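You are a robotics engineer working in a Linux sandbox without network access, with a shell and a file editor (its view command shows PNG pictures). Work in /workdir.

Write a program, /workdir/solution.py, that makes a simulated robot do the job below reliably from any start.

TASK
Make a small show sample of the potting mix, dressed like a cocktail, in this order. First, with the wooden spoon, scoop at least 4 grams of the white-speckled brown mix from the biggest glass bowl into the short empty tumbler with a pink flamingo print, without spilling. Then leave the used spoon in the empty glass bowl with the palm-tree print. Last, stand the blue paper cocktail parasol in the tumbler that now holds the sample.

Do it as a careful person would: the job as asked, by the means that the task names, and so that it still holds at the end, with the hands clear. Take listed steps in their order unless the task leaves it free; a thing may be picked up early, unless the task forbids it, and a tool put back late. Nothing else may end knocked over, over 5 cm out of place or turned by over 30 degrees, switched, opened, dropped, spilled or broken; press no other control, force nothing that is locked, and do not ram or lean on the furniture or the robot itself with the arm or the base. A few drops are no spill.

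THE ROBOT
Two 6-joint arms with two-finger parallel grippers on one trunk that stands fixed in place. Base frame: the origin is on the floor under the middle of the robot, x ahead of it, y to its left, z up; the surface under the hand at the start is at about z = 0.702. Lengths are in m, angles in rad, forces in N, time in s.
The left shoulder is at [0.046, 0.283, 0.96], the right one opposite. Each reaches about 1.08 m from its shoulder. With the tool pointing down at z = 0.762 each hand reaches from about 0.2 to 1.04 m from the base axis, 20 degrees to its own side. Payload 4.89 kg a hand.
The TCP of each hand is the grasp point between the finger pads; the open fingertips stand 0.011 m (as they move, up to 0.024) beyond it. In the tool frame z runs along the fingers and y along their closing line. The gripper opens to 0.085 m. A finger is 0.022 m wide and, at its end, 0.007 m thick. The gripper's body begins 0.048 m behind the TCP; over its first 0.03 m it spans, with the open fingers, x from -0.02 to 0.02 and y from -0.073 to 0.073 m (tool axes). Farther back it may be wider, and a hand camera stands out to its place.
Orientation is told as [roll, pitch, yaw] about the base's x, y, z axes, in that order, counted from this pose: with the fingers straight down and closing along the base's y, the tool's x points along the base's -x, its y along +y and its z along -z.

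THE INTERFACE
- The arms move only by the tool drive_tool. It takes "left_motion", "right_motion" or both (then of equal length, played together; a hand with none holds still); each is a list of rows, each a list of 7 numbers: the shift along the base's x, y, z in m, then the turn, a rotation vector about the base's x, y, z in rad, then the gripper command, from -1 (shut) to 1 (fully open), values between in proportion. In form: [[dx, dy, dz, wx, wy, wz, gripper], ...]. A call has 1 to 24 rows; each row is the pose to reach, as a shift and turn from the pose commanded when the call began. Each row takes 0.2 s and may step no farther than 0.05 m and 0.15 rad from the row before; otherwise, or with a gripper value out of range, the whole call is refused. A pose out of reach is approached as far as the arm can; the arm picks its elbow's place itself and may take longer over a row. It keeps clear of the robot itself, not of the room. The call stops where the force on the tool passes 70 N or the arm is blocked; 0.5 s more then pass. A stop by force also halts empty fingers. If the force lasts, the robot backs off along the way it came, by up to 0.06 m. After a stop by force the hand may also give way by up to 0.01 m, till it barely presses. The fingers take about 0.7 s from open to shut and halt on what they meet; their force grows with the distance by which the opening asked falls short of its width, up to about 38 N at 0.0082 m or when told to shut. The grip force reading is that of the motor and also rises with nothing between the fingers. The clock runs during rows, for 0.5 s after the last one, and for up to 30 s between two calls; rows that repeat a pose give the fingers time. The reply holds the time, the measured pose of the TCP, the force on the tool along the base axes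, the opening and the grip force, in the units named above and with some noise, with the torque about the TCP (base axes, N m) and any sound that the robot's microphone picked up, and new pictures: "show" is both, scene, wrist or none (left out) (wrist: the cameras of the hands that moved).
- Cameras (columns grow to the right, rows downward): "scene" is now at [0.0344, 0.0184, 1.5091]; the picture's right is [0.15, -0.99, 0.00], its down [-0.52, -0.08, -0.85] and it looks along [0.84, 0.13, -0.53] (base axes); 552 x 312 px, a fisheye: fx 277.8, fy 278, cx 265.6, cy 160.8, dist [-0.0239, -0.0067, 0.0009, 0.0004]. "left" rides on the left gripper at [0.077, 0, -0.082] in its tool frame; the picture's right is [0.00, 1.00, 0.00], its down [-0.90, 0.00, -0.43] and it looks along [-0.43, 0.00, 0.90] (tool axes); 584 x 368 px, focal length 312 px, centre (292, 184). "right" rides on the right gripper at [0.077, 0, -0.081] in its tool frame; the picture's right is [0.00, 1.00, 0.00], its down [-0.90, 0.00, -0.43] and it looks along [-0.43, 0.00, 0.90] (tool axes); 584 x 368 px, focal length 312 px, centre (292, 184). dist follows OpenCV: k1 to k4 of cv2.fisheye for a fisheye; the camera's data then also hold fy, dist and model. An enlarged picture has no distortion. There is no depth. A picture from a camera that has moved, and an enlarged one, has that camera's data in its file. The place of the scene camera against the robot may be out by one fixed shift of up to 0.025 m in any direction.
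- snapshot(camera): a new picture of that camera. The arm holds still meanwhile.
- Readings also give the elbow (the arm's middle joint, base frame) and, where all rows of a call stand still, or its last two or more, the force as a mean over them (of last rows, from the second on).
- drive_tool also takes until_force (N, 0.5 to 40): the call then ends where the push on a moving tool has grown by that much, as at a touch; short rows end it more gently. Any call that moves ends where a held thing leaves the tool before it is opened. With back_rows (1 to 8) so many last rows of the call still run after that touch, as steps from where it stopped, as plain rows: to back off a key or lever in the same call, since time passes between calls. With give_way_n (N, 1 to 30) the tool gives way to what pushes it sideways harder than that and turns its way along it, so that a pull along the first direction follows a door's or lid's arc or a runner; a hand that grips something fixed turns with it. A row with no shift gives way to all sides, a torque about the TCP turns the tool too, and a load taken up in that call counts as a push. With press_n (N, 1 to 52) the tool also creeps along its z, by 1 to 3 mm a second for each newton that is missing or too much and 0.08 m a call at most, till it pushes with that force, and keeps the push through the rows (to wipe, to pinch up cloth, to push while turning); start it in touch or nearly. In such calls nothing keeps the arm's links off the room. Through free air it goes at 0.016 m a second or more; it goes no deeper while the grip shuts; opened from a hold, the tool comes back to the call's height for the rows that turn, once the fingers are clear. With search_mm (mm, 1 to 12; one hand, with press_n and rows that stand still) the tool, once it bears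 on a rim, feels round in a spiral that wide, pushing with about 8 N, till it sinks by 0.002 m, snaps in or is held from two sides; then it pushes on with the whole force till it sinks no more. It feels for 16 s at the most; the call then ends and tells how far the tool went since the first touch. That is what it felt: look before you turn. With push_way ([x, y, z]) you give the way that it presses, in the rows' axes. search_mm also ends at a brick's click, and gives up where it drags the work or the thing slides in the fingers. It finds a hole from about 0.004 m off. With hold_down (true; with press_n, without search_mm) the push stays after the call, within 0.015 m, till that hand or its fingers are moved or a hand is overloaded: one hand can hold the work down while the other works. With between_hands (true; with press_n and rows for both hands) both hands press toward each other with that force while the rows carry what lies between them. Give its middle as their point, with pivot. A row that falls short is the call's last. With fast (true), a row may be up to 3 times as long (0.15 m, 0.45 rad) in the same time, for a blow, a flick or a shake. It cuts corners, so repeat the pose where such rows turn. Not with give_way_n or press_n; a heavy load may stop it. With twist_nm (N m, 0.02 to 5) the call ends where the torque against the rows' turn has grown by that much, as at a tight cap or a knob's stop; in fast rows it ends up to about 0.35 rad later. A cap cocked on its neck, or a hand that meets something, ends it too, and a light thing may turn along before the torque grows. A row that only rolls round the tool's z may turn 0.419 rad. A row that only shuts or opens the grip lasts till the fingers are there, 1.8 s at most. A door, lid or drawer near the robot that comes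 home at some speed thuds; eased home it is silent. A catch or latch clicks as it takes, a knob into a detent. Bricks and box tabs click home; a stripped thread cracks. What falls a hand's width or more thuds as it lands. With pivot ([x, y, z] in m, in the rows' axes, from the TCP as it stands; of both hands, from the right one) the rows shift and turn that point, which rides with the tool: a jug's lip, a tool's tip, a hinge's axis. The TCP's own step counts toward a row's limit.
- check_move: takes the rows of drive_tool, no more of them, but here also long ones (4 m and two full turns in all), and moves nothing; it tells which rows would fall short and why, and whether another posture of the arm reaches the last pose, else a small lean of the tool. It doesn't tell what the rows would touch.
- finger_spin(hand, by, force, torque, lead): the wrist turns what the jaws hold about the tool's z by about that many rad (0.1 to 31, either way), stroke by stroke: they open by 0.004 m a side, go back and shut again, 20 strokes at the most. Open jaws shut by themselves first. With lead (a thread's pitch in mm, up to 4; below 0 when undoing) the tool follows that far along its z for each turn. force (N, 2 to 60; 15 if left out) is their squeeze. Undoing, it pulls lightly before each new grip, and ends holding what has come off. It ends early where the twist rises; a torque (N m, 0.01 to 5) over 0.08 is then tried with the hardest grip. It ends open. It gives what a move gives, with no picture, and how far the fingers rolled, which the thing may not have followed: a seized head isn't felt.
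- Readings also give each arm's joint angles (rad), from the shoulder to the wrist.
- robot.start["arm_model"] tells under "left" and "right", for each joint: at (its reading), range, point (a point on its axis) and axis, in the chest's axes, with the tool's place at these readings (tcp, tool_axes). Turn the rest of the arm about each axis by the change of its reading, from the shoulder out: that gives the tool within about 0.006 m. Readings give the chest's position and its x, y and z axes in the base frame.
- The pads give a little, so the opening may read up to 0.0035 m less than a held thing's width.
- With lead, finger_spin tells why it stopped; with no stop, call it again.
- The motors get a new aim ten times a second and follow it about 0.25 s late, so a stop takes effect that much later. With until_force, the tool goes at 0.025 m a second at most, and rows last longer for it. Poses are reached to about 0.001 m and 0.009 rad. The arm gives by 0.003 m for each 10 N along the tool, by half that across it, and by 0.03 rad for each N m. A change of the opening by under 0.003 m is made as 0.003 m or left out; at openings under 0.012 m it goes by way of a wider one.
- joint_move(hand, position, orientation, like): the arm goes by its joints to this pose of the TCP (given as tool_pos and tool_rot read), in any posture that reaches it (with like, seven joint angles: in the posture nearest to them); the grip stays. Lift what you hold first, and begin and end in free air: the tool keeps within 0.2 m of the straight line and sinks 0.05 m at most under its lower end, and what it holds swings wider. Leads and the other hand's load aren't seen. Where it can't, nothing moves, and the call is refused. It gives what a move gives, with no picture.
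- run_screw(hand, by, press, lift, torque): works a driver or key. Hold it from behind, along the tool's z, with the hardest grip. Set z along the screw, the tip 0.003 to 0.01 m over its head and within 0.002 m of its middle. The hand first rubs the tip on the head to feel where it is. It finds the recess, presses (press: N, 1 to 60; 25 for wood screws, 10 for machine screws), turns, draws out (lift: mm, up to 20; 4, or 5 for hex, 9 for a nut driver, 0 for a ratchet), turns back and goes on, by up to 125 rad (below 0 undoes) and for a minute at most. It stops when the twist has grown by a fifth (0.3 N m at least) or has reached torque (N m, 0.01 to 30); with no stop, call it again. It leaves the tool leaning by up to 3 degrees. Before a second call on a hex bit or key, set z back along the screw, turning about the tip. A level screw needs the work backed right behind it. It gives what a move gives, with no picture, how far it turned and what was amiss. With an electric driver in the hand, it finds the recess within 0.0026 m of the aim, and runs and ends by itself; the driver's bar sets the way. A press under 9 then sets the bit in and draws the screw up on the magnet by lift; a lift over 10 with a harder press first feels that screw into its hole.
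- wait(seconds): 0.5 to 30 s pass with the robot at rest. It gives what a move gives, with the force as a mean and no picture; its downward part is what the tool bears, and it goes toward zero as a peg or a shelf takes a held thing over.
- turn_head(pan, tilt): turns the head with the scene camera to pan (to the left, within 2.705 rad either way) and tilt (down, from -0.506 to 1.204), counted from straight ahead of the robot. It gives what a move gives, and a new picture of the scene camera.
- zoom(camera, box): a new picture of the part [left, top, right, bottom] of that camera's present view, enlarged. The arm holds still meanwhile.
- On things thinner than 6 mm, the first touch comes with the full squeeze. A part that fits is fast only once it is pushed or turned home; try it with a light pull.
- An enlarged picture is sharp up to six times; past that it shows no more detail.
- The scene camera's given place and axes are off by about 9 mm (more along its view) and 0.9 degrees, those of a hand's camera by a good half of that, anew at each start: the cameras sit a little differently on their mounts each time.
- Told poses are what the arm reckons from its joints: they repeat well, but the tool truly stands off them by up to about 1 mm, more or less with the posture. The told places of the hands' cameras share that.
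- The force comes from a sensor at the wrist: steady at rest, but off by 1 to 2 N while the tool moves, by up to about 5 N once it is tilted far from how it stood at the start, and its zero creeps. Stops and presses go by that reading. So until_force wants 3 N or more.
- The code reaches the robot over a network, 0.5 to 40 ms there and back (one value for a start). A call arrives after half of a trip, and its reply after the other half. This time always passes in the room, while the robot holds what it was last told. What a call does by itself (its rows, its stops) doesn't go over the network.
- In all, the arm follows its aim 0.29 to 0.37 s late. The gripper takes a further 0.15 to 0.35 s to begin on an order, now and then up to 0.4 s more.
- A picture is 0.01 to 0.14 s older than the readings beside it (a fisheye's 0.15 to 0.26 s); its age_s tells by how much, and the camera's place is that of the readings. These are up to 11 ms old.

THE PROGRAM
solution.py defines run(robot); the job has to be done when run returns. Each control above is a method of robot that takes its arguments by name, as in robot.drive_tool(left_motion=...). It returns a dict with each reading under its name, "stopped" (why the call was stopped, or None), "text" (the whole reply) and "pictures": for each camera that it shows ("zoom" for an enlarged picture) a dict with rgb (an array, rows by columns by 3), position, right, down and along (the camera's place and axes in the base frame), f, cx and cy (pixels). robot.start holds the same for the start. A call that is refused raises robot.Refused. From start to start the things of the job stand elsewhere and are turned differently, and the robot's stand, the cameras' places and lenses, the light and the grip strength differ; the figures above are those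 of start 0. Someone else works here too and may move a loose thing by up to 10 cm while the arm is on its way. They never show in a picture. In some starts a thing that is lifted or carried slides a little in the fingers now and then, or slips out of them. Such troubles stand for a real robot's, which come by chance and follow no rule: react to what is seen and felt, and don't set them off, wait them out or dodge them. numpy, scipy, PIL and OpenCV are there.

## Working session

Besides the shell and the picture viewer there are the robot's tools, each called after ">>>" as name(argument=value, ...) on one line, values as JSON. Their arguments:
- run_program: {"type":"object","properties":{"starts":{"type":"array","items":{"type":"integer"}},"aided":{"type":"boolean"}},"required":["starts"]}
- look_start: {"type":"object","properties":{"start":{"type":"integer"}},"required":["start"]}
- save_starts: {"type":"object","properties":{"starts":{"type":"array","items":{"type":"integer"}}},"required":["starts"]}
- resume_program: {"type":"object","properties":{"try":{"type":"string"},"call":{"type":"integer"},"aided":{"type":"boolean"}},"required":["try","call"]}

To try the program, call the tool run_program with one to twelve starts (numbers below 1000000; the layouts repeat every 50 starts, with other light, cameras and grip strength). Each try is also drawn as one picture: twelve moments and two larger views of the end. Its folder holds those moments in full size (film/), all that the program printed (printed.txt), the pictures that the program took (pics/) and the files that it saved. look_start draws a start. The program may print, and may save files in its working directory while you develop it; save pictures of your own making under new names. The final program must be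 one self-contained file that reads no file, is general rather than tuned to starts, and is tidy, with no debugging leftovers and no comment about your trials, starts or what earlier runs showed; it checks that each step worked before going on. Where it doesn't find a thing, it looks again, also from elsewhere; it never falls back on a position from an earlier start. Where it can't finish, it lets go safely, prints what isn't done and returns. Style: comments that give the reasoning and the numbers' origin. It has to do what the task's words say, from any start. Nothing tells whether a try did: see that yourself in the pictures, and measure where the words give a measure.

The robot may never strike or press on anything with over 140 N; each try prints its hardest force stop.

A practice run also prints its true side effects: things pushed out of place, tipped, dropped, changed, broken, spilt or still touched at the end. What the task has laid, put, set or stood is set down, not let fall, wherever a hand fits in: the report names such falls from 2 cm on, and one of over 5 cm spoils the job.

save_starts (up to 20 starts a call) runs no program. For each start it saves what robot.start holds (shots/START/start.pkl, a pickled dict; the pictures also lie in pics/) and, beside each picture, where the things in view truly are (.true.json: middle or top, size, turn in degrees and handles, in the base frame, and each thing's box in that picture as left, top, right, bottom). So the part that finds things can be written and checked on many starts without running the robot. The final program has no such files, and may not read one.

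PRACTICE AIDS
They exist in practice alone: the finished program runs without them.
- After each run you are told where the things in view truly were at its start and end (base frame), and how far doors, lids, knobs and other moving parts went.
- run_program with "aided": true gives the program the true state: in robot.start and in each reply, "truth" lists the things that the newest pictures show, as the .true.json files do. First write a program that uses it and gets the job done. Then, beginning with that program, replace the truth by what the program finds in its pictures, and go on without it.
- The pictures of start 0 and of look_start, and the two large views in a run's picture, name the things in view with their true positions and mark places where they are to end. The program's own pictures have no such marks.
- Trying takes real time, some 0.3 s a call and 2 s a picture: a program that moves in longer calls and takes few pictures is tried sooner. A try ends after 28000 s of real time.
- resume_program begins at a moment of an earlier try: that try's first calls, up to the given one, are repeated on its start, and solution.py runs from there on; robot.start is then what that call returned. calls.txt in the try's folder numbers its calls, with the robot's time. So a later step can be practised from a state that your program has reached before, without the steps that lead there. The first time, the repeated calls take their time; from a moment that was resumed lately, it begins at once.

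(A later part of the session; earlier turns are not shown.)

View /workdir/view/a.png

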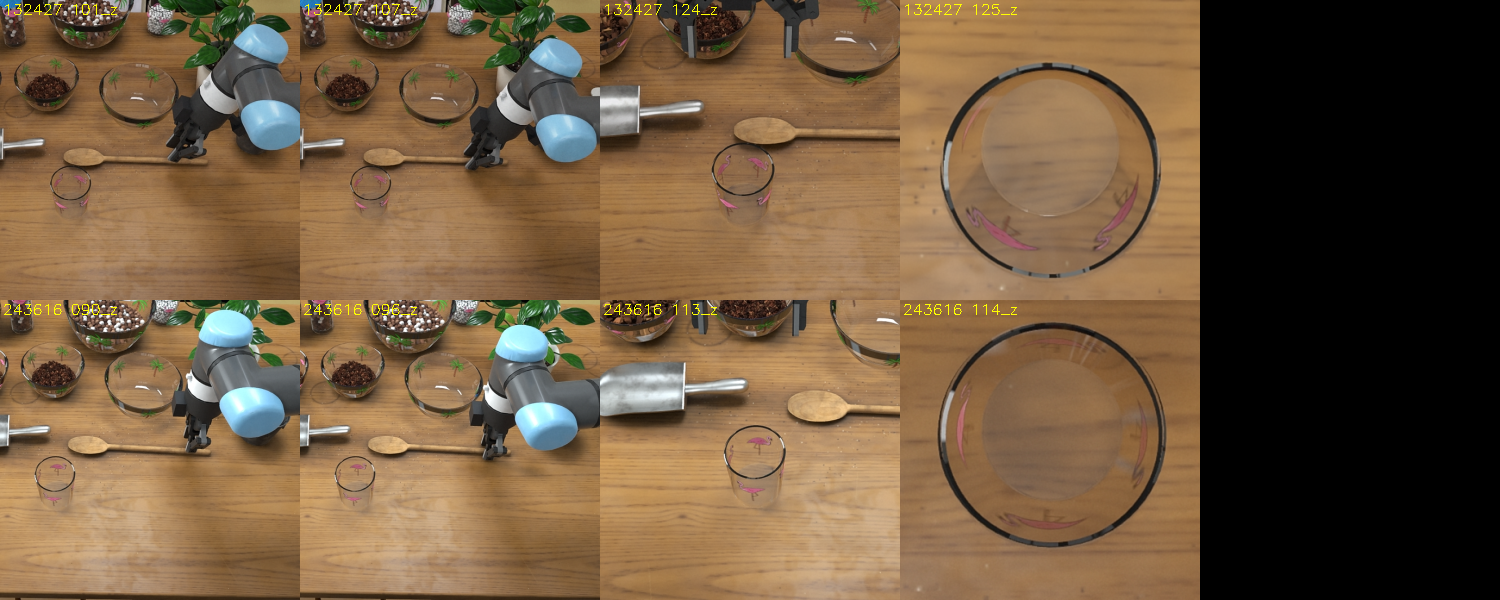

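```bash
cd /workdir && cat pq.py; sed -n '935,1330p' solution.py
```

```text
import sys,glob,cv2,numpy as np,os
S=int(sys.argv[1]); rows=[]; n=1560//S
for spec in sys.argv[2:]:
    r,lo,hi=spec.split(':'); ims=[]
    for f in sorted(glob.glob(f'runs/*_start{r}/pics/*.png')):
        if not int(lo)<=int(os.path.basename(f)[:3])<=int(hi): continue
        im=cv2.imread(f); h,w=im.shape[:2]
        c=cv2.resize(im[:,max(0,(w-h)//2):(w+h)//2],(S,S),interpolation=cv2.INTER_AREA)
        cv2.putText(c,r+' '+os.path.basename(f)[:5],(2,14),0,0.5,(0,255,255),1); ims.append(c)
    ims+=[0*ims[0]]*(-len(ims)%n)
    rows+=[np.hstack(ims[i:i+n]) for i in range(0,len(ims),n)]
cv2.imwrite('view/a.png',np.vstack(rows))
def row_sizes(poses):
    """The steps between poses, as shares of a row's limits (0.05 m, 0.15 rad)."""
    return np.maximum(np.linalg.norm(np.diff(poses[:, :3], axis=0), axis=1) / 0.05,
                      (turn_of(poses[1:]) * turn_of(poses[:-1]).inv()).magnitude() / 0.15)


# ---------------------------------------------------------------- the job

# A fit's quality is the share of the outline that shows. Clutter and wood grain
# reach about 0.25; things in plain view give 0.45 and more.
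LIKELY, SURE = 0.25, 0.36

# A grain weighs a third of a gram or more, so 12 make the 4 g. The count of
# them errs low by about a fifth, which is the margin.
ENOUGH = 12

# The working hold has the handle right across the pads and just clear of the
# hand camera. The fingers then fit inside the big bowl. The last one has them
# outside it; it gives the mix more leverage, but reaches 0.1 farther.
WORKING_HOLDS = [spoon_hold(back, deg(lean), 0.008)
                 for back, lean in ((0.14, 36), (0.135, 36), (0.13, 36), (0.22, 44))]
# The parasol's holds come in ranks, the surest first. Its knob is under 0.005 long,
# so the fingers have to come right up to the paper: from the top while it stands.
STANDING_HOLDS = [[parasol_hold(APEX - 0.0005, 0)]]
# A fallen one is taken across the knob, with the fingers' edge (0.011 from their middle)
# just clear of the paper. Failing that it is taken by the stick: deeply, or less so where
# a glass or the table is close. All these leans keep the fingers off the paper's slope.
FALLEN_HOLDS = [[parasol_hold(APEX + 0.001, deg(lean), depth, -0.011 * np.sign(lean)) for lean, depth in rank]
                for rank in ([(78, 0.008)], [(-78, 0.008), (62, 0.006)])]
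FALLEN_HOLDS += [[parasol_hold(up - STICK_TIP, deg(lean), depth)
                  for lean in (*range(-115, -69, 15), *range(55, 131, 15)) if abs(lean) > 90 or up < 0.04]
                 for up, depth in ((0.035, 0.012), (0.047, 0.007), (0.025, 0.007),
                                   (0.06, 0.007), (0.012, 0.005))]
# Hemmed in by tall things, it may offer only its paper's edge or, upside down, the end of
# its stick. These holds come late in the ranks, since they only serve to move it away.
FALLEN_HOLDS.insert(5, [paper_hold(deg(lean), side) for lean in (75, 92, 110) for side in (1, -1)])
FALLEN_HOLDS.append([parasol_hold(0.006 - STICK_TIP, deg(lean), 0.006) for lean in (-155, 155, 178)])

# Ways of the spoon's tip, as (ahead of the glass's middle, height, pitch in
# degrees, and perhaps roll).
# The scoop dives in steeply, pushes on with the handle just over the rim, and
# levels out as it rises. Rocking it then sheds what would fall off on the way.
OVER_MIX = [(0.04, BIG.rim + 0.07, 5), (0.01, MIX + 0.06, 32)]
SCOOP = [(-0.003, MIX + 0.030, 40), (-0.003, MIX + 0.010, 40), (0.024, MIX - 0.022, 38),
         (0.048, MIX - 0.029, 32), (0.066, MIX - 0.020, 25), (0.072, MIX + 0.005, 17),
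         (0.062, MIX + 0.035, 7), (0.050, MIX + 0.065, 0)]
SHED = [(0.05, MIX + 0.065, 3, 15), (0.05, MIX + 0.065, 3, -15), (0.05, MIX + 0.065, 0), (0.03, MIX + 0.10, -3)]
# The load lies from 0.04 behind the tip to 0.01 beyond it. The pour starts with
# that over the opening, and dips the tip in as it tilts, so nothing can roll
# off outside. The grains cling up to about 60 degrees.
OVER_TUMBLER = [(r, TUMBLER.rim + z, p) for r, z, p in ((-0.02, 0.07, -3), (0.015, 0.03, 1))]
POUR = [(r, TUMBLER.rim + z, p) for r, z, p in (
    (0.015, 0.019, 6), (0.015, 0.0, 20), (0.014, -0.010, 30), (0.012, -0.018, 40), (0.009, -0.024, 50),
    (0.005, -0.028, 60), (0.001, -0.030, 70), (-0.004, -0.032, 82))]
OUT_OF_TUMBLER = [(r, TUMBLER.rim + z, p) for r, z, p in ((-0.006, 0.02, 80), (0.02, 0.07, 20))]
# The pour heaps the mix up toward 120 degrees; these sides of the floor stay bare.
BARE_SIDES = deg([-150, 30, -60])
# In a bowl it is let go with the head and the handle a few mm over their rests.
RESTS = {BIG: (0.055, MIX - 0.003, 20), EMPTY: (0.050, FLOOR + 0.002, 32)}


def tries(count, trouble):
    """Count off attempts, and give up when none is left."""
    yield from range(count)
    raise GiveUp(trouble)


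class Job:
    def __init__(self, robot):
        self.left, self.right = Arm(robot, "left"), Arm(robot, "right")
        self.head = Head(robot)
        self.places = {}     # the middle of each glass's rim, as last seen
        self.spoon = None    # its pose when it last rested
        self.bad_grips = []  # places of the gripper that gave no hold

    # ------------------------------------------------------------ finding

    def overviews(self):
        """Views of the table with their middles: from the head, and for as long
        as the caller goes on asking, from the hands."""
        for spots in ([(0.45, -0.05), (0.80, -0.02)], [(0.55, -0.35), (0.55, 0.30)]):
            self.left.park()
            self.right.park()
            yield from [(self.head.look(at(spot, 0.75), 0.3), spot) for spot in spots]
        for spot in itertools.product((0.35, 0.6, 0.85), (-0.3, -0.05, 0.2)):
            arm = self.left if spot[1] > 0 else self.right
            if arm.face(at(spot, 0.75)):
                view = arm.look()
                arm.park()
                yield view, spot

    def find_glassware(self):
        """Pick the three glasses out, and measure each from close by."""
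        places = {}
        for view, spot in self.overviews():
            for glass in (TUMBLER, EMPTY, BIG):
                for place, quality in [] if glass in places else find_rims(view, glass, spot, 0.3):
                    if quality > LIKELY and is_described(view, glass, place) and self.right.face(place):
                        place, quality = find_rims(self.right.look(), glass, place, 0.12)[0]
                        if quality > SURE:
                            places[glass] = place
                            break
            if len(places) == 3:
                return places
        raise GiveUp("not found: " + ", ".join(g.name for g in (TUMBLER, EMPTY, BIG) if g not in places))

    def survey(self):
        self.left.calibrate()
        self.right.calibrate()
        # The cameras only disagree if something was moved between their looks.
        for _ in tries(3, "the cameras don't agree on where the glassware is"):
            self.places = self.find_glassware()
            self.right.park()
            if self.head.match(self.places):
                return

    def track(self, glass, view):
        """Update a glass's place. Gives how far it has moved; None if unseen."""
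        old = self.places[glass]
        new, quality = fit_rim(view, glass, old)
        if quality > LIKELY and apart(new, old) < 0.004:
            return 0.0
        new, quality = find_rims(view, glass, old, 0.12)[0]
        # An arm's round cap can pass for a rim. But through a glass's opening,
        # a quarter or more of what shows is table or mix.
        opening = new + disc(glass.radius)
        if quality < SURE or np.mean(view.has("wood", opening) + view.has("brown", opening)) < 0.2:
            return None
        self.places[glass] = new
        return apart(new, old)

    def track_near(self, point, view):
        """Update the places of the glasses by a point. Gives whether any has moved by more
        than 0.008, which is how far the head and a hand can differ on a far one."""
        return any([(self.track(glass, view) or 0) > 0.008 for glass, place in self.places.items()
                    if apart(place, point) < glass.radius + 0.2])

    def glass_stands(self, glass, arm, view=None):
        """Whether a glass is seen where it was, by the head or else by a hand."""
        moved = self.track(glass, view or self.head.look(self.places[glass], glass.radius + 0.13))
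        if moved is None:
            moved = self.track(glass, arm.look())
        return moved is not None and moved < 0.004

    def glassware_near(self, place, view):
        """The task's glasses and any small bowls, as (glass, middle)."""
        small = [(SMALL, middle) for middle, quality in find_rims(view, SMALL, place, 0.25) if quality > SURE]
        return [*self.places.items(), *small]

    def bowl_with(self, pose):
        """The bowl that a spoon at this pose leans in, if any."""
        head = spoon_point(pose, SPOON_HEAD[0])
        return next((glass for glass in (BIG, EMPTY) if apart(head, self.places[glass]) < glass.radius - 0.02
                     and head[2] < glass.rim and pose[4] > deg(8)), None)

    def spoon_guesses(self):
        """Rough poses of the spoon: where it was left, then wherever it shows."""
        if self.spoon is not None:
            # On the bare glass of the empty bowl, it may have rolled onto its side.
            for roll in (0, 90, 60, -60) if self.bowl_with(self.spoon) is EMPTY else (0,):
                yield self.spoon + pose_of(roll=deg(roll))
        for view, spot in self.overviews():
            fits = find_spoons(view, spot, 0.3, FLAT)[:2]
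            for glass, postures in POSTURES.items():
                for posture in postures if view.shows(self.places[glass]) else []:
                    fits += find_spoons(view, self.places[glass], glass.radius, posture)[:1]
            yield from (pose for pose, quality in sorted(fits, key=lambda fit: -fit[1]) if quality > LIKELY)

    def find_spoon(self):
        """Measure the resting spoon from two sides. Gives those views."""
        def credit(fit):
            """In the empty bowl it is wood on wood with no shadow beside it, and
            shows faintly. So a fit right where it was left needs less proof."""
            stayed = self.spoon is not None and apart(spoon_point(fit[0]), spoon_point(self.spoon)) < 0.02
            return fit[1] + 0.08 * stayed

        for guess in self.spoon_guesses():
            if not self.right.face(spoon_point(guess)):
                continue
            views = [self.right.look()]
            nearby = find_spoons(views[0], guess, 0.15, posture_of(guess))
            fit = max(fit_spoon(views, guess), *nearby, key=credit)
            # A step across the handle shows how high each part of it is.
            across = level(fit[0][3] + np.pi / 2)
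            if credit(fit) > LIKELY and self.right.step(-0.1 * across * np.sign(across @ (1, 1, 0))):
                views.append(self.right.look())
                fit = measure_spoon(views, fit[0])
                # Clutter seldom fits in both views, so a little less will do.
                if credit(fit) > SURE - 0.05:
                    self.spoon = fit[0]
                    self.track_near(spoon_point(self.spoon), views[0])
                    return views
        raise GiveUp("the spoon is nowhere to be seen")

    # ------------------------------------------------------------ the spoon

    def setbacks(self, points):
        """How often a gripper at these points, or within 0.04 of them, has come to nothing."""
        return sum(max(0, 1 - np.linalg.norm(points.mean(0) - bad) / 0.04) for bad in self.bad_grips)

    def close_in(self, arm, stages, all_still, pace=0.9, touch=None):
        """Go through stages with a look at each. If something has been moved meanwhile,
        or is felt on the way, back out to the first of them and give False."""
        way_back = []
        for stage in stages:
            go = arm.move if way_back else arm.travel
            if not (go(stage, pace=pace, touch=touch) and all_still()):
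                if way_back:
                    arm.move(*way_back, pace=pace)
                return False
            way_back.insert(0, stage)
        return True

    def spoon_lies_still(self):
        """Whether the resting spoon and the glassware by it are where they were. The
        gripper may hide them, so only what is plainly seen elsewhere has moved."""
        view = self.head.look(spoon_point(self.spoon), 0.28)
        if self.track_near(self.right.pose, view):
            return False

        def shift(pose):
            return apart(spoon_point(pose, SPOON_HEAD[0]), spoon_point(self.spoon, SPOON_HEAD[0]))

        pose, quality = fit_spoon([view], self.spoon)
        if quality < LIKELY or shift(pose) > 0.012:
            pose, quality = find_spoons(view, self.spoon, 0.15, posture_of(self.spoon))[0]
        return quality < SURE or shift(pose) < 0.012

    def way_out(self, glassware):
        """The shift that draws the lying spoon from under a bowl's flare; lifted
        straight up, it would shove the bowl."""
        shift = np.zeros(3)
        for glass, middle in [] if self.bowl_with(self.spoon) else glassware:
            nearest = min(spoon_rim(self.spoon) - middle, key=lambda offset: np.hypot(*offset[:2]))
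            under = glass.radius + 0.003 - np.hypot(*nearest[:2])
            if 0 < under < glass.radius - glass.floor and nearest[2] < -0.04:
                shift += under * unit(at(nearest, 0))
        return shift

    def carrying_holds(self, glassware, views):
        """Holds on the resting spoon that leave the gripper room, the best first.
        Behind 0.21 the fingers stay outside a bowl that the spoon is laid in."""
        rated, way_out = [], self.way_out(glassware)
        for back, lean in itertools.product(np.arange(0.10, 0.261, 0.01), deg(np.arange(-20, 31, 10))):
            # As deep a hold as the table allows.
            sunk = TABLE - gripper_at(compose(self.spoon, spoon_hold(back, lean, 0.010)))[:, 2].min()
            hold = spoon_hold(back, lean, 0.010 + max(0, sunk) / np.cos(self.spoon[4] - lean))
            points = gripper_at(compose(self.spoon, hold))
            # Leaning fingers get only a corner on a lying handle, and that holds it
            # badly far from its balance point at 0.12.
            weakness = abs(lean) * (0.5 + 10 * abs(back - 0.12) * (sunk > 0))
            blocked = 50 * max(0, 0.002 - clearance(points + way_out, glassware))
            cost = (crowding(points, glassware, views) + blocked + weakness + self.setbacks(points)
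                    + 3 * abs(back - 0.22) + 0.4 * (back < 0.205))
            if cost < np.inf:
                rated.append((cost, hold))
        rated.sort(key=lambda pair: pair[0])
        return [hold for cost, hold in rated if cost < rated[0][0] + 0.7]

    def working_holds(self):
        """Working holds that the spoon allows as it rests."""
        return [hold for hold in WORKING_HOLDS if self.bowl_with(self.spoon) is BIG
                and clearance(gripper_at(compose(self.spoon, hold)), self.places.items()) > 0.003]

    def first_in_reach(self, holds, *poses):
        """The first hold in which the arm reaches over the spoon and, with 0.015 to
        spare, brings it to these poses."""
        poses = [raised(self.spoon, 0.14), *(pose + pose_of(0.015 * level(pose[3])) for pose in poses)]
        return next((h for h in holds if all(self.right.reaches(compose(p, h)) for p in poses)), None)

    def grip_spoon(self, hold):
        """Gives whether the spoon is in the hand."""
        arm = self.right
        grip = compose(self.spoon, hold)
        arm.width = AJAR
        # Down among the glassware by short steps, so that the hand can still draw
        # back from a glass that is on the move.
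        stages = [raised(grip, up) for up in np.linspace(0.14, 0.03, 5)]
        if not self.close_in(arm, stages, self.spoon_lies_still):
            return False
        # Over the table the fingertips feel for it, then rise by what they gain
        # in length as they shut.
        on_table = gripper_at(grip)[:, 2].min() < TABLE + 0.003
        if not arm.move(raised(grip, -0.005 * on_table), touch=4):
            arm.move(raised(arm.pose, 0.002))
        if arm.pose[2] > grip[2] + 0.007:
            self.bad_grips.append(gripper_at(grip).mean(0))
        elif self.spoon_lies_still() and arm.take(hold, 2 * HANDLE - 0.004, 2 * HANDLE + 0.003):
            return True
        arm.move(raised(grip, 0.14))
        return False

    def carry_spoon(self, views, glass):
        """Take the resting spoon to a bowl. If the hold doesn't suit both ends of
        the way, the spoon is only moved to where there is room for another."""
        arm, glassware = self.right, self.glassware_near(spoon_point(self.spoon), views[0])
        holds = self.carrying_holds(glassware, views)
        ahead, _, pitch = RESTS[glass]
        through = self.first_in_reach(holds, *self.tip_way(glass, [(ahead, glass.rim + 0.012, pitch)]))
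        hold = self.first_in_reach(holds) if through is None else through
        if hold is None or not self.grip_spoon(hold):
            return
        if self.bowl_with(self.spoon) is None:
            arm.move(arm.place + pose_of(self.way_out(glassware) + 0.003 * UP), touch=4)
            arm.move(raised(arm.place, 0.2), pace=0.7)
            self.check_hold(self.head.look(spoon_point(arm.place), 0.22))
            if hold[4] - arm.hold[4] > deg(20):
                # It has swung far down, so the hold is too weak. The table swings it back.
                self.bad_grips.append(gripper_at(compose(self.spoon, hold)).mean(0))
                arm.hold = hold
                return arm.put_back()
        if through is not None:
            with suppress(OutOfReach):
                return self.lay_spoon(glass)

        def cost(pose):
            hands = [gripper_at(compose(pose, h)) for h in (hold, spoon_hold(0.22, 0, 0.02))]
            return crowding(np.vstack([spoon_rim(pose), *hands]), glassware, views)

        flat = pose_of(at(self.spoon, TABLE + HANDLE), self.spoon[3])
        aside = min((flat + pose_of(shift) for shift in square(0.08, 0.02).reshape(-1, 3)), key=cost)
        # From the height of the pots and tumblers, it feels its way down.
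        arm.travel(raised(aside, 0.1), pace=0.7)
        self.spoon = arm.put(aside)

    def check_hold(self, view):
        """Allow for how the spoon now sits in the hand. Partly hidden by the gripper,
        it gives a quality of 0.16 or more, while a chance fit is mostly under 0.1."""
        hold, quality = fit_hold(view, self.right.pose, self.right.hold)
        if quality > 0.12:
            self.right.hold = hold

    def glass_and_hold(self, glass):
        """Look at a glass and the held spoon. Gives whether the glass stands where it did."""
        view = self.head.look((self.places[glass] + self.right.pose[:3]) / 2, 0.22)
        # Once the spoon dips, the gripper hides its head.
        if self.right.place[4] < deg(10):
            self.check_hold(view)
        return self.glass_stands(glass, self.right, view)

    def tip_way(self, glass, way, swing=0.0):
        """Spoon poses along a way, in an upright plane through a glass's middle,
        or swung aside from that about the near rim."""
        x, y, _ = self.places[glass] - self.right.shoulder
        # The far bowls are best reached along the line from the shoulder. By the
        # near tumbler the arm clears its trunk with the spoon pointing left and back.
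        heading = deg(120) if glass is TUMBLER else np.arctan2(y, x) + deg(5)
        near = self.places[glass] - glass.radius * level(heading)
        heading += swing
        return [pose_of(at(near, z) + (glass.radius + ahead) * level(heading), heading, *deg(angles))
                for ahead, z, *angles in way]

    def bring_spoon(self, glass, way, pace, swing=0.0):
        """Bring the held spoon to a glass by stages, following it if it is moved."""
        for _ in tries(6, f"the {glass.name} doesn't stay in sight and in place"):
            stages = self.tip_way(glass, way, swing)
            if self.close_in(self.right, stages, lambda: self.glass_and_hold(glass), pace):
                return

    def lay_spoon(self, glass):
        """Set the held spoon down with its head in a bowl and its handle on the rim."""
        arm = self.right
        ahead, height, pitch = RESTS[glass]
        way = [(ahead - 0.01, glass.rim + 0.07, 5), (ahead, glass.rim + 0.012, pitch)]
        self.bring_spoon(glass, way, pace=0.7)
        # Fingers that would meet the rim keep the handle higher.
        rests = self.tip_way(glass, [(ahead, height, pitch + more) for more in range(0, 20, 2)])
        free = (r for r in rests if clearance(gripper_at(compose(r, arm.hold)), self.places.items()) > 0.003)
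        self.spoon = arm.put(next(free, rests[-1]))

    def take_spoon_to_work(self):
        """Only fingertips can take a spoon off the table, and in them it would
        pivot. So it is first laid in the big bowl, where its handle stands free."""
        for _ in tries(8, "no hold on the spoon"):
            views = self.find_spoon()
            hold = self.first_in_reach(self.working_holds(), *self.tip_way(BIG, SCOOP[:3]))
            if hold is None:
                self.carry_spoon(views, BIG)
            elif self.grip_spoon(hold):
                return

    def scoop(self, swing):
        self.bring_spoon(BIG, OVER_MIX, 0.6, swing)
        self.right.move(*self.tip_way(BIG, SCOOP, swing), pace=0.3, touch=10)
        self.right.move(*self.tip_way(BIG, SHED, swing), pace=0.6)

    def pour(self):
        self.bring_spoon(TUMBLER, OVER_TUMBLER, pace=0.9)
        self.right.move(*self.tip_way(TUMBLER, POUR), pace=0.35)
        self.right.move(*self.tip_way(TUMBLER, OUT_OF_TUMBLER), pace=0.7)

    def grains_in_tumbler(self):
        for _ in tries(3, "the tumbler is out of sight"):
            if self.left.face(self.places[TUMBLER]) and self.glass_stands(TUMBLER, self.left):
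                view = self.left.look(self.places[TUMBLER], 0.05)
                self.places[TUMBLER], _ = fit_rim(view, TUMBLER, self.places[TUMBLER])
```

```bash
cd /workdir && sed -n '1330,1600p' solution.py; ls runs/120_start132427 runs/120_start132427/film; grep -n -i 'class Slip' -A6 solution.py; grep -n 'def take' -A28 solution.py
```

```text
                self.places[TUMBLER], _ = fit_rim(view, TUMBLER, self.places[TUMBLER])
                self.left.park()
                return count_grains(view, self.places[TUMBLER])

    def fill_tumbler(self):
        for count in tries(10, "too little mix has reached the tumbler"):
            try:
                self.take_spoon_to_work()
                # If the bowl is moved out of this hold's reach, the next round takes another.
                with suppress(OutOfReach):
                    # A scoop leaves a furrow, so further ones go to either side of it.
                    self.scoop(swing=deg((0, 12, -12)[count % 3]))
                    self.pour()
                self.lay_spoon(BIG)
            except Slipped:
                self.spoon = None
                self.right.park()
            if self.grains_in_tumbler() >= ENOUGH:
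                return

    def leave_spoon(self):
        for _ in tries(8, "the spoon doesn't come to rest in the empty bowl"):
            views = self.find_spoon()
            if self.bowl_with(self.spoon) is EMPTY:
                self.right.park()
                return
            try:
                self.carry_spoon(views, EMPTY)
            except Slipped:
                self.spoon = None

    # ------------------------------------------------------------ the parasol

    def measure_parasol(self, place):
        """Its pose from two close views, or None if it isn't there. Where the paper
        shows edge-on or shaded, the fit fails, and further sides are tried."""
        arm = self.left
        if not arm.face(place):
            return None
        views = [arm.look(place, 0.12)]
        place = guess_canopy(views[0])
        for shift in [] if place is None else [(-0.03, -0.12, 0), (0, 0.24, 0), (0.1, -0.12, 0)]:
            if arm.step(shift):
                view = arm.look(place, 0.065)
                fits = [measure_canopy([other, view], place) for other in views]
                pose, miss = min(fits, key=lambda fit: fit[1])
                if miss < 0.001:
                    # No part of it can lie below the table.
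                    lowest = turn_of(pose).apply([*PAPER, -STICK_TIP * UP])[:, 2].min()
                    return raised(pose, max(0, TABLE - pose[2] - lowest))
                views.append(view)
        return None

    def find_parasol(self, *last_seen):
        for place in itertools.chain(last_seen, (guess_canopy(view) for view, _ in self.overviews())):
            pose = None if place is None else self.measure_parasol(place)
            if pose is not None:
                return pose
        raise GiveUp("the parasol is nowhere to be seen")

    def easiest(self, poses, ranks, view=None, upright=UP):
        """Of these poses of the parasol and ranks of holds, turned any way about its stick,
        the best pair in reach: with the hand near upright, ahead and on its own side, and its
        way in clear of the things in the view, if any. Gives None twice if there is none."""
        arm = self.left
        glassware = view and self.glassware_near(poses[0], view)

        def cost(pose, hold):
            hand = compose(pose, hold)
            points = gripper_at(hand)
            wrist, forearm = arm.wrist_joints(hand)
            # The forearm, 0.06 in radius, has to pass over the tumblers. The wrist's
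            # turn ends near the headings that point back at its shoulder.
            if (points[:, 2].min() < TABLE + 0.001 or forearm[2] < TUMBLER.rim + 0.06
                    or not deg(-150) < hand[3] < deg(120)):
                return np.inf
            way_in = [points + back * axes_of(hand)[:, 2] for back in (0, 0.06, 0.12) if view]
            strain = np.linalg.norm(axes_of(hand)[:, 2] - upright) + 0.1 * abs(hand[3]) + apart(wrist, arm.rest)
            # The spoon's handle juts out of its bowl, and to the cameras it looks like bare table.
            by_spoon = sum(30 * max(0, 0.03 - spoon_gap(p, self.spoon)) for p in way_in)
            room = sum(crowding(p, glassware, [view]) for p in way_in)
            return 2 * (strain + self.setbacks(points)) + by_spoon + room

        def in_reach(pose, hold):
            """Both from above and along the fingers."""
            hand = compose(pose, hold)
            return all(arm.reaches(*arm.route(near), hand)
                       for near in (carrying(hand, hold), compose(hand, pose_of(0.11 * UP))))

        turned = [(rank, compose(pose_of(heading=turn), hold))
                  for rank, holds in enumerate(ranks) for hold in holds for turn in deg(range(0, 360, 5))]
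        rated = sorted(((cost(pose, hold) + 0.5 * rank, pose, hold) for pose in poses for rank, hold in turned),
                       key=lambda entry: entry[0])
        return next((pair for total, *pair in rated[:120] if total < np.inf and in_reach(*pair)), (None, None))

    def take_parasol(self, pose, slack):
        """Gives the hand's hold on it, or None if it wasn't caught. On the knob, the
        fingers have to come within slack of the paper's peak."""
        arm, views = self.left, []
        stands = tilt_of(pose) < deg(45)
        if stands:
            _, hold = self.easiest([pose], STANDING_HOLDS)
        else:
            # The line of sight to it is clear of tall things, so the hand had best lean that way.
            view = arm.look()
            _, hold = self.easiest([pose], FALLEN_HOLDS, view, unit(UP + unit(view.eye - pose[:3])))
        if hold is None:
            return None

        def still():
            """The looks on the way in also measure it anew, and better. But a fallen
            one may show edge-on, or be hidden by the fingers."""
            nonlocal pose
            view = arm.look(pose[:3], 0.055)
            seen, miss = fit_canopy([view], [pose])
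            if miss > 0.001:
                return not stands
            if np.linalg.norm(seen[:3] - pose[:3]) > (0.006 if views else 0.015):
                return False
            views.append(view)
            pose, _ = fit_canopy(views, [seen])
            return True

        def short_of_grip(by):
            return compose(compose(pose, hold), pose_of(by * UP))

        def shallow():
            seen, miss = fit_canopy([arm.look(pose[:3], 0.055)], [pose])
            meant = compose(arm.pose, inverse(hold))
            return miss < 0.001 and on_knob(hold) and compose(inverse(seen), meant)[2] > slack

        arm.width, flat = 0.02, flattened(hold)
        with suppress(OutOfReach):
            # A fallen one may lie by tall things, so the hand feels its way down to it.
            if self.close_in(arm, map(short_of_grip, (0.11, 0.06, 0.02)), still, touch=None if stands else 4):
                arm.move(short_of_grip(0), touch=3)
                if not arm.take(pose_of(), KNOB / 2 if flat is None else 0.001, 2 * KNOB) or shallow():
                    arm.fingers(0.02)
                    arm.move(short_of_grip(0.11))
        if arm.taken_at is None:
            self.bad_grips += [] if stands else [gripper_at(short_of_grip(0)).mean(0)]
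            return None
        if stands:
            way = [compose(p, hold) for p in drawing_out(pose)]
        elif apart(pose, self.places[TUMBLER]) < TUMBLER.radius:
            # Head first in the tumbler, its ribs wedge and bring the glass along. That takes
            # some seconds to slide off, and so is given the time before it can fall far.
            for _ in np.arange(pose[2], TUMBLER.rim, 0.003):
                arm.move(raised(arm.pose, 0.003))
                arm.robot.wait(seconds=4)
            way = [raised(arm.pose, 0.05)]
        else:
            way = [short_of_grip(0.05)]
        hold = hold if flat is None else flat
        arm.move(*way, carrying(way[-1], hold), pace=0.6)
        arm.cruise = TABLE
        return hold

    def present_hold(self, hold):
        """The hold as the hand's camera now shows it. Only the short knob lets the parasol swing."""
        if not on_knob(hold):
            return hold
        arm = self.left
        seen, quality = fit_knob_hold(arm.look(compose(arm.pose, inverse(hold))[:3], 0.055), arm.pose, hold)
        # However it has swung, the fingers leave 0.15 or more of the paper's edge in view.
        return seen if quality > 0.08 else hold

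    def lay_parasol(self, hold):
        """Lay it on bare table, where it can be taken by a better hold: on its side, or
        failing that upside down. About 0.42 ahead, the hand has room to lean either way."""
        arm, hold = self.left, self.present_hold(hold)
        middle = at((0.42, self.places[TUMBLER][1] + 0.2), TABLE)
        view = self.head.look(middle, 0.2)

        def cost(spot):
            return crowding(spot + disc(0.08), self.places.items(), [view]) + apart(spot, middle)

        spots = sorted(middle + square(0.06, 0.03).reshape(-1, 3), key=cost)[:8]
        # At these heights and tilts its ribs touch the table, and its tip or its knob nearly does.
        for (height, tilt), spot in itertools.product(((0.032, 75), (0.018, 148)), spots):
            poses = [pose_of(spot + height * UP, heading, deg(tilt)) for heading in deg(range(90, 271, 45))]
            pose, turned = self.easiest(poses, [[hold]], view)
            if pose is not None:
                arm.travel(carrying(compose(pose, turned), turned))
                arm.put(compose(pose, turned))
                return pose
        raise GiveUp("no room to lay the parasol down")

    def set_parasol(self, hold, side):
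        """Gives where it was set, or None if the hold doesn't allow that. So little mix
        can't hold it up, and let go in the middle it would swing far over. So its tip
        is set near the wall, and its stick against the rim."""
        arm = self.left

        def upright(tip_height):
            return pose_of(at(self.places[TUMBLER], tip_height + STICK_TIP))

        def leaning():
            tip = at(self.places[TUMBLER], FLOOR + 0.001) + 0.020 * level(side)
            x, y, _ = deg(7) * level(side)
            return compose(pose_of(tip, pitch=x, roll=-y), pose_of(STICK_TIP * UP))

        def still():
            """A swing of 5 degrees takes the tip 0.008 off, of the 0.013 that it has to spare."""
            swing = turn_of(self.present_hold(hold)) * turn_of(hold).inv()
            return self.glass_stands(TUMBLER, arm) and swing.magnitude() < deg(5)

        for _ in tries(8, "the tumbler and the parasol don't stay in sight and in place"):
            view = self.head.look(self.places[TUMBLER], 0.25)
            _, hold = self.easiest([leaning()], [[self.present_hold(hold)]], view)
            if hold is None:
                return None
            stages = carrying(compose(leaning(), hold), hold), compose(upright(TUMBLER.rim + 0.012), hold)
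            if self.close_in(arm, stages, still):
                break
        arm.move(compose(upright(FLOOR + 0.035), hold))
        arm.put(compose(leaning(), hold))
        return leaning()

    def in_tumbler(self, pose):
        tip = compose(pose, pose_of(-STICK_TIP * UP))
        self.glass_stands(TUMBLER, self.left)
        return apart(tip, self.places[TUMBLER]) < TUMBLER.radius + 0.005 and tip[2] < TUMBLER.rim - 0.03

    def stand_parasol(self):
        pose, stood = self.find_parasol(), 0
        for count in tries(20, "the parasol doesn't come to stand in the tumbler"):
            set_at = None
            with suppress(Slipped):
                # A look is good to 0.0005; if no hold is deep enough, less will have to do.
                hold = self.take_parasol(pose, slack=0.001 + 0.0001 * count)
                if hold is not None:
                    set_at = self.set_parasol(hold, BARE_SIDES[stood % 3])
                    pose = self.lay_parasol(hold) if set_at is None else set_at
            pose = self.find_parasol(pose[:3])
            if self.in_tumbler(pose):
                stood += 1
                # If it only fell in, or slid along the rim into a deep lean, other sides are tried.
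                if stood > 3 or (set_at is not None and tilt_of(pose) < deg(20)):
                    self.left.park()
                    return

    def let_go(self):
        """Put back whatever a hand still holds, or failing that set it straight
        down, and draw the hands clear."""
        for arm in (self.right, self.left):
            troubles = suppress(GiveUp, Slipped, arm.robot.Refused)
            with troubles:
                if arm.taken_at is not None:
                    arm.put_back()
            with troubles:
                if arm.taken_at is not None:
                    arm.put(raised(arm.place, TABLE - arm.place[2]))
            with troubles:
                arm.park()


def run(robot):
    job = Job(robot)
    steps = [("find the glassware", job.survey),
             ("scoop the sample into the tumbler", job.fill_tumbler),
             ("leave the spoon in the empty bowl", job.leave_spoon),
             ("stand the parasol in the tumbler", job.stand_parasol)]
    for count, (_, step) in enumerate(steps):
        try:
            step()
        except (GiveUp, robot.Refused) as trouble:
            print(f"Stopped: {trouble}. Not done:", "; ".join(name for name, _ in steps[count:]))
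            job.let_go()
            return
    print("Done.")
runs/120_start132427:
calls.txt
film
film.png
pics
printed.txt
solution.py

runs/120_start132427/film:
00_0s.png
01_13s.png
02_34s.png
03_51s.png
04_73s.png
05_94s.png
06_121s.png
07_145s.png
08_176s.png
09_207s.png
10_246s.png
11_289s.png
66:class Slipped(Exception):
67-    """The held thing has left the fingers."""
68-
69-
70-# ---------------------------------------------------------------- geometry
71-
72-# A pose is (x, y, z, heading, pitch, roll); a positive pitch dips its x axis.
860:    def take(self, hold, least, most):
861-        """Shut on a thing. Gives whether the opening lies in this range; if not, it opens again."""
862-        width = self.width
863-        self.fingers(0)
864-        if not least < self.gap < most:
865-            self.fingers(width)
866-            return False
867-        self.hold = hold
868-        self.taken_at = self.place
869-        return True
870-
871-    def put(self, place):
872-        """Set the held thing down from above, let go of it and rise, by less if the arm
873-        is at full stretch. So OutOfReach always means that the thing is still held."""
874-        self.move(place, touch=3)
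875-        place = self.place
876-        self.fingers(AJAR)
877-        for by in (0.1, 0.08, 0.06, 0.04):
878-            with suppress(OutOfReach):
879-                self.move(raised(self.pose, by))
880-                break
881-        return place
882-
883-    def put_back(self):
884-        """Return the held thing, if possible high enough for it to hang loose on the way."""
885-        above = raised(self.taken_at, 0.1)
886-        high = self.route(above, height=1.07)
887-        self.move(*(high if self.reaches(*high) else self.route(above)), pace=0.6)
888-        self.put(self.taken_at)
--
1305:    def take_spoon_to_work(self):
1306-        """Only fingertips can take a spoon off the table, and in them it would
1307-        pivot. So it is first laid in the big bowl, where its handle stands free."""
1308-        for _ in tries(8, "no hold on the spoon"):
1309-            views = self.find_spoon()
1310-            hold = self.first_in_reach(self.working_holds(), *self.tip_way(BIG, SCOOP[:3]))
1311-            if hold is None:
1312-                self.carry_spoon(views, BIG)
1313-            elif self.grip_spoon(hold):
1314-                return
1315-
1316-    def scoop(self, swing):
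1317-        self.bring_spoon(BIG, OVER_MIX, 0.6, swing)
1318-        self.right.move(*self.tip_way(BIG, SCOOP, swing), pace=0.3, touch=10)
1319-        self.right.move(*self.tip_way(BIG, SHED, swing), pace=0.6)
1320-
1321-    def pour(self):
1322-        self.bring_spoon(TUMBLER, OVER_TUMBLER, pace=0.9)
1323-        self.right.move(*self.tip_way(TUMBLER, POUR), pace=0.35)
1324-        self.right.move(*self.tip_way(TUMBLER, OUT_OF_TUMBLER), pace=0.7)
1325-
1326-    def grains_in_tumbler(self):
1327-        for _ in tries(3, "the tumbler is out of sight"):
1328-            if self.left.face(self.places[TUMBLER]) and self.glass_stands(TUMBLER, self.left):
1329-                view = self.left.look(self.places[TUMBLER], 0.05)
1330-                self.places[TUMBLER], _ = fit_rim(view, TUMBLER, self.places[TUMBLER])
1331-                self.left.park()
1332-                return count_grains(view, self.places[TUMBLER])
1333-
--
1425:    def take_parasol(self, pose, slack):
1426-        """Gives the hand's hold on it, or None if it wasn't caught. On the knob, the
1427-        fingers have to come within slack of the paper's peak."""
1428-        arm, views = self.left, []
1429-        stands = tilt_of(pose) < deg(45)
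1430-        if stands:
1431-            _, hold = self.easiest([pose], STANDING_HOLDS)
1432-        else:
1433-            # The line of sight to it is clear of tall things, so the hand had best lean that way.
1434-            view = arm.look()
1435-            _, hold = self.easiest([pose], FALLEN_HOLDS, view, unit(UP + unit(view.eye - pose[:3])))
1436-        if hold is None:
1437-            return None
1438-
1439-        def still():
1440-            """The looks on the way in also measure it anew, and better. But a fallen
1441-            one may show edge-on, or be hidden by the fingers."""
1442-            nonlocal pose
1443-            view = arm.look(pose[:3], 0.055)
1444-            seen, miss = fit_canopy([view], [pose])
1445-            if miss > 0.001:
1446-                return not stands
1447-            if np.linalg.norm(seen[:3] - pose[:3]) > (0.006 if views else 0.015):
1448-                return False
1449-            views.append(view)
1450-            pose, _ = fit_canopy(views, [seen])
1451-            return True
1452-
1453-        def short_of_grip(by):
```

```bash
cd /workdir && ls | head -150 | tr '\n' ' '; echo; grep -rIl -i 'gram\| g of\|grams' --include=*.txt --include=*.md --include=*.json . 2>/dev/null | head; grep -rIh -i 'gram' --include=*.py . | sort | uniq -c | sort -rn | head -20
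```

```text
base.py ed.py ends.py ex1.py ex10.py ex10h.py ex11.py ex12.py ex13.py ex14.py ex2.py ex3.py ex4.py ex5.py ex6.py ex7.py ex8.py ex8h.py ex9.py exp_drop.py exp_drop2.py exp_drop3.py exp_drop4.py exp_drop5.py exp_drop6.py exp_edge.py exp_fin.py exp_gain.py exp_h.py exp_jam.py exp_knob.py exp_knob2.py exp_lie.py exp_mass.py exp_nat.py exp_nat2.py exp_par.py exp_par2.py exp_probe.py exp_rec.py exp_res.py exp_rise.py exp_say.py exp_swing.py exp_swing2.py final_v1.py final_v2.py final_v3.py final_v4.py final_v5.py final_v6.py fl.py gr.py kin.py lib.py loads.py mk.sh mont.py p1.py p2.py p3.py p4.py p5.py p6.py p7.py pics pp.py pq.py rep.py runs shots sig.py sm.py solution.py src src_bak1 src_bak10 src_bak11 src_bak12 src_bak13 src_bak14 src_bak15 src_bak16 src_bak17 src_bak18 src_bak19 src_bak2 src_bak3 src_bak4 src_bak5 src_bak6 src_bak7 src_bak8 src_bak9 start0 t.py t10.py t11.py t12.py t13.py t14.py t15.py t16.py t17.py t18.py t19.py t2.py t20.py t21.py t22.py t23.py t24.py t25.py t26.py t27.py t28.py t29.py t3.py t30.pkl t30.py t31.py t32.py t33.py t34.py t35.py t36.py t37.pkl t37.py t38.pkl t38.py t39.py t4.py t40.py t41.pkl t41.py t42.py t43.py t44.py t45.py t46.py t47.py t48.py t49.py t5.py t50.py t51.py t52.py t53.py t54.py t6.py 
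    462 # A grain weighs a third of a gram or more, so 12 make the 4 g. The count of
      8 # A grain weighs a third of a gram or more, so 12 make the 4 g; the rest is margin.
```

```bash
cd /workdir && cat exp_mass.py | head -60; for d in $(grep -l -F "$(grep -m1 'def run' -A3 exp_mass.py | tail -1)" runs/*/solution.py 2>/dev/null | head -400); do if grep -q 'wait(seconds' $d && grep -q -F "$(tail -3 exp_mass.py | head -1)" $d; then echo "== $d"; tail -25 $(dirname $d)/printed.txt | cut -c1-180; fi; done | head -120; grep -n 'raise Slipped' -B8 solution.py
```

```text
def run(robot):
    spy = Spy(robot)
    try:
        j = Job(spy); j.survey(); j.take_spoon_to_work(); j.scoop(0)
        true = j.places[TUMBLER].copy()
        j.places[TUMBLER] = true + [0.08, -0.17, 0]
        def way(w): return [raised(p, -0.035) for p in j.tip_way(TUMBLER, w)]
        top = j.tip_way(TUMBLER, OVER_TUMBLER)[0]
        def weigh():
            j.right.travel(top); spy.wait(seconds=2)
            rs = [spy.wait(seconds=3) for _ in range(2)]
            print('F', [r['right_contact_force'] for r in rs], [r['right_ft_torque'] for r in rs])
        weigh()
        j.right.move(*way(POUR), pace=0.35); j.right.move(*j.tip_way(TUMBLER, OUT_OF_TUMBLER), pace=0.7)
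        weigh()
        j.lay_spoon(BIG); j.right.face(at(j.places[TUMBLER], TABLE)); j.right.look(); print('view', DEV['n']); j.right.park()
    except Exception: traceback.print_exc(file=LOG); print(traceback.format_exc()[-320:])
== runs/100_start401/solution.py
F [[-0.9, 3.2, -0.4], [-1.0, 3.3, -0.4]] [[-0.43, -0.11, 0.11], [-0.44, -0.11, 0.1]]
F [[-0.8, 2.5, -0.2], [-0.5, 2.6, -0.9]] [[-0.37, -0.1, 0.08], [-0.33, -0.03, 0.1]]
view 32
== runs/100_start406/solution.py
return all(self.drive(part, **options) for part in np.split(poses, calls))
  File "solution.py", line 799, in <genexpr>
    return all(self.drive(part, **options) for part in np.split(poses, calls))
               ~~~~~~~~~~^^^^^^^^^^^^^^^^^
  File "solution.py", line 765, in drive
    raise Slipped
<run_path>.Slipped

== runs/100_start420/solution.py
F [[-1.0, -0.2, -1.2], [-1.2, -0.2, -1.2]] [[0.09, -0.06, -0.12], [0.09, -0.08, -0.13]]
F [[-0.9, -0.3, -1.2], [-0.9, -0.4, -1.2]] [[0.1, -0.06, -0.11], [0.1, -0.06, -0.12]]
view 32
791-    def drive(self, poses, **options):
792-        """One call. Gives False if it ended at a touch that was asked for."""
793-        reply = self.robot.drive_tool(**self.rows(poses), **options)
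794-        self.note(reply)
795-        stopped = reply["stopped"] or ""
796-        # Shut on nothing, the opening reads under 0.001; on paper, 0.0015.
797-        if self.taken_at is not None and ("left the tool" in stopped or self.gap < 0.001):
798-            self.release()
799:            raise Slipped
```

```bash
cd /workdir && f=$(ls shots/*/pics/*scene*.true.json | head -1); python3 -c "
import json,sys
d=json.load(open('$f'))
print(json.dumps(d)[:2500])"; echo; grep -rIh -i 'weigh\|mass\b' --include=*.py --include=*.txt --include=*.md . | sort | uniq -c | sort -rn | head -20; cp runs/120_start132427/film.png view/b.png; cmp runs/120_start132427/solution.py solution.py && echo "run 120 used this solution.py"
```

```text
{"time_s": 0.0, "things": [{"name": "wooden spoon", "centre": [0.545, -0.165, 0.71], "size": [0.299, 0.048, 0.016], "yaw": 88.0, "tilt": 0, "foot_top_z": [0.702, 0.718], "handles": [[0.542, -0.224, 0.708]], "box": [296, 272, 383, 299]}, {"name": "big palm-print bowl", "centre": [0.9, -0.105, 0.758], "size": [0.227, 0.227, 0.113], "yaw": -90.0, "tilt": 0, "foot_top_z": [0.702, 0.815], "box": [298, 183, 355, 231]}, {"name": "flamingo tumbler", "centre": [0.387, -0.022, 0.745], "size": [0.073, 0.071, 0.085], "yaw": 75.0, "tilt": 0, "foot_top_z": [0.702, 0.787], "box": [284, 304, 310, 335]}, {"name": "medium palm-print bowl", "centre": [0.675, -0.175, 0.742], "size": [0.17, 0.17, 0.081], "yaw": -85.0, "tilt": 0, "foot_top_z": [0.702, 0.783], "box": [320, 229, 369, 273]}, {"name": "paper cocktail parasol", "centre": [0.921, 0.12, 0.83], "size": [0.067, 0.067, 0.1], "yaw": -85.0, "tilt": 28, "foot_top_z": [0.77, 0.891], "box": [266, 178, 282, 193]}, {"name": "small nursery pot", "centre": [0.595, -0.42, 0.744], "size": [0.095, 0.095, 0.085], "yaw": -90.0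, "tilt": 0, "foot_top_z": [0.702, 0.787], "box": [393, 253, 426, 288]}, {"name": "potted climbing plant", "centre": [0.79, -0.37, 0.815], "size": [0.302, 0.312, 0.226], "yaw": -90.0, "tilt": 0, "foot_top_z": [0.702, 0.928], "box": [355, 182, 428, 261]}, {"name": "small flamingo bowl", "centre": [0.71, 0.195, 0.738], "size": [0.144, 0.144, 0.073], "yaw": -35.0, "tilt": 0, "foot_top_z": [0.702, 0.775], "box": [225, 219, 264, 254]}, {"name": "plain glass tumbler", "centre": [0.615, 0.325, 0.745], "size": [0.073, 0.071, 0.085], "yaw": -20.0, "tilt": 0, "foot_top_z": [0.702, 0.787], "box": [193, 236, 215, 264]}, {"name": "palm-print tumbler", "centre": [0.74, 0.335, 0.745], "size": [0.073, 0.071, 0.085], "yaw": 0.0, "tilt": 0, "foot_top_z": [0.702, 0.787], "box": [202, 213, 222, 240]}, {"name": "flour scoop", "centre": [0.565, 0.13, 0.723], "size": [0.219, 0.075, 0.041], "yaw": -86.0, "tilt": 0, "foot_top_z": [0.702, 0.743], "handles": [[0.571, 0.065, 0.727]], "box": [224, 261, 287, 282]}, {"name": "flamingo stirrer", "centre": [0.938, 0.129, 0.808], "size": [0.021, 0.006, 0.196], "yaw": -89.0, "tilt": 16, "foot_top_z": [0.711, 0.905]}, {"name": "spotted paper straw", "centre": [0.942, 0.115, 0.825], "size": [0.007, 0.006, 0.23], "yaw": -88.0, "tilt": 17, "foot_top_z": [0.714, 0.936]}, {"name": "small palm-print bowl", "centre": [0.725, 0.025, 0.738], "size": [0.144, 0.144, 0.073], "yaw": -70.0, "tilt": 0, "foot_top_

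    470         for k, weight in enumerate((v * v - u * u, -2 * u * v)):
    470             np.add.at(kernel, (rows, cols), weight / len(points))
    462 # A grain weighs a third of a gram or more, so 12 make the 4 g. The count of
    269         # A mean miss of 0.0005 weighs as much as a stick in plain view.
      8 # A grain weighs a third of a gram or more, so 12 make the 4 g; the rest is margin.
      8         weigh()
      4         def weigh():
run 120 used this solution.py
```

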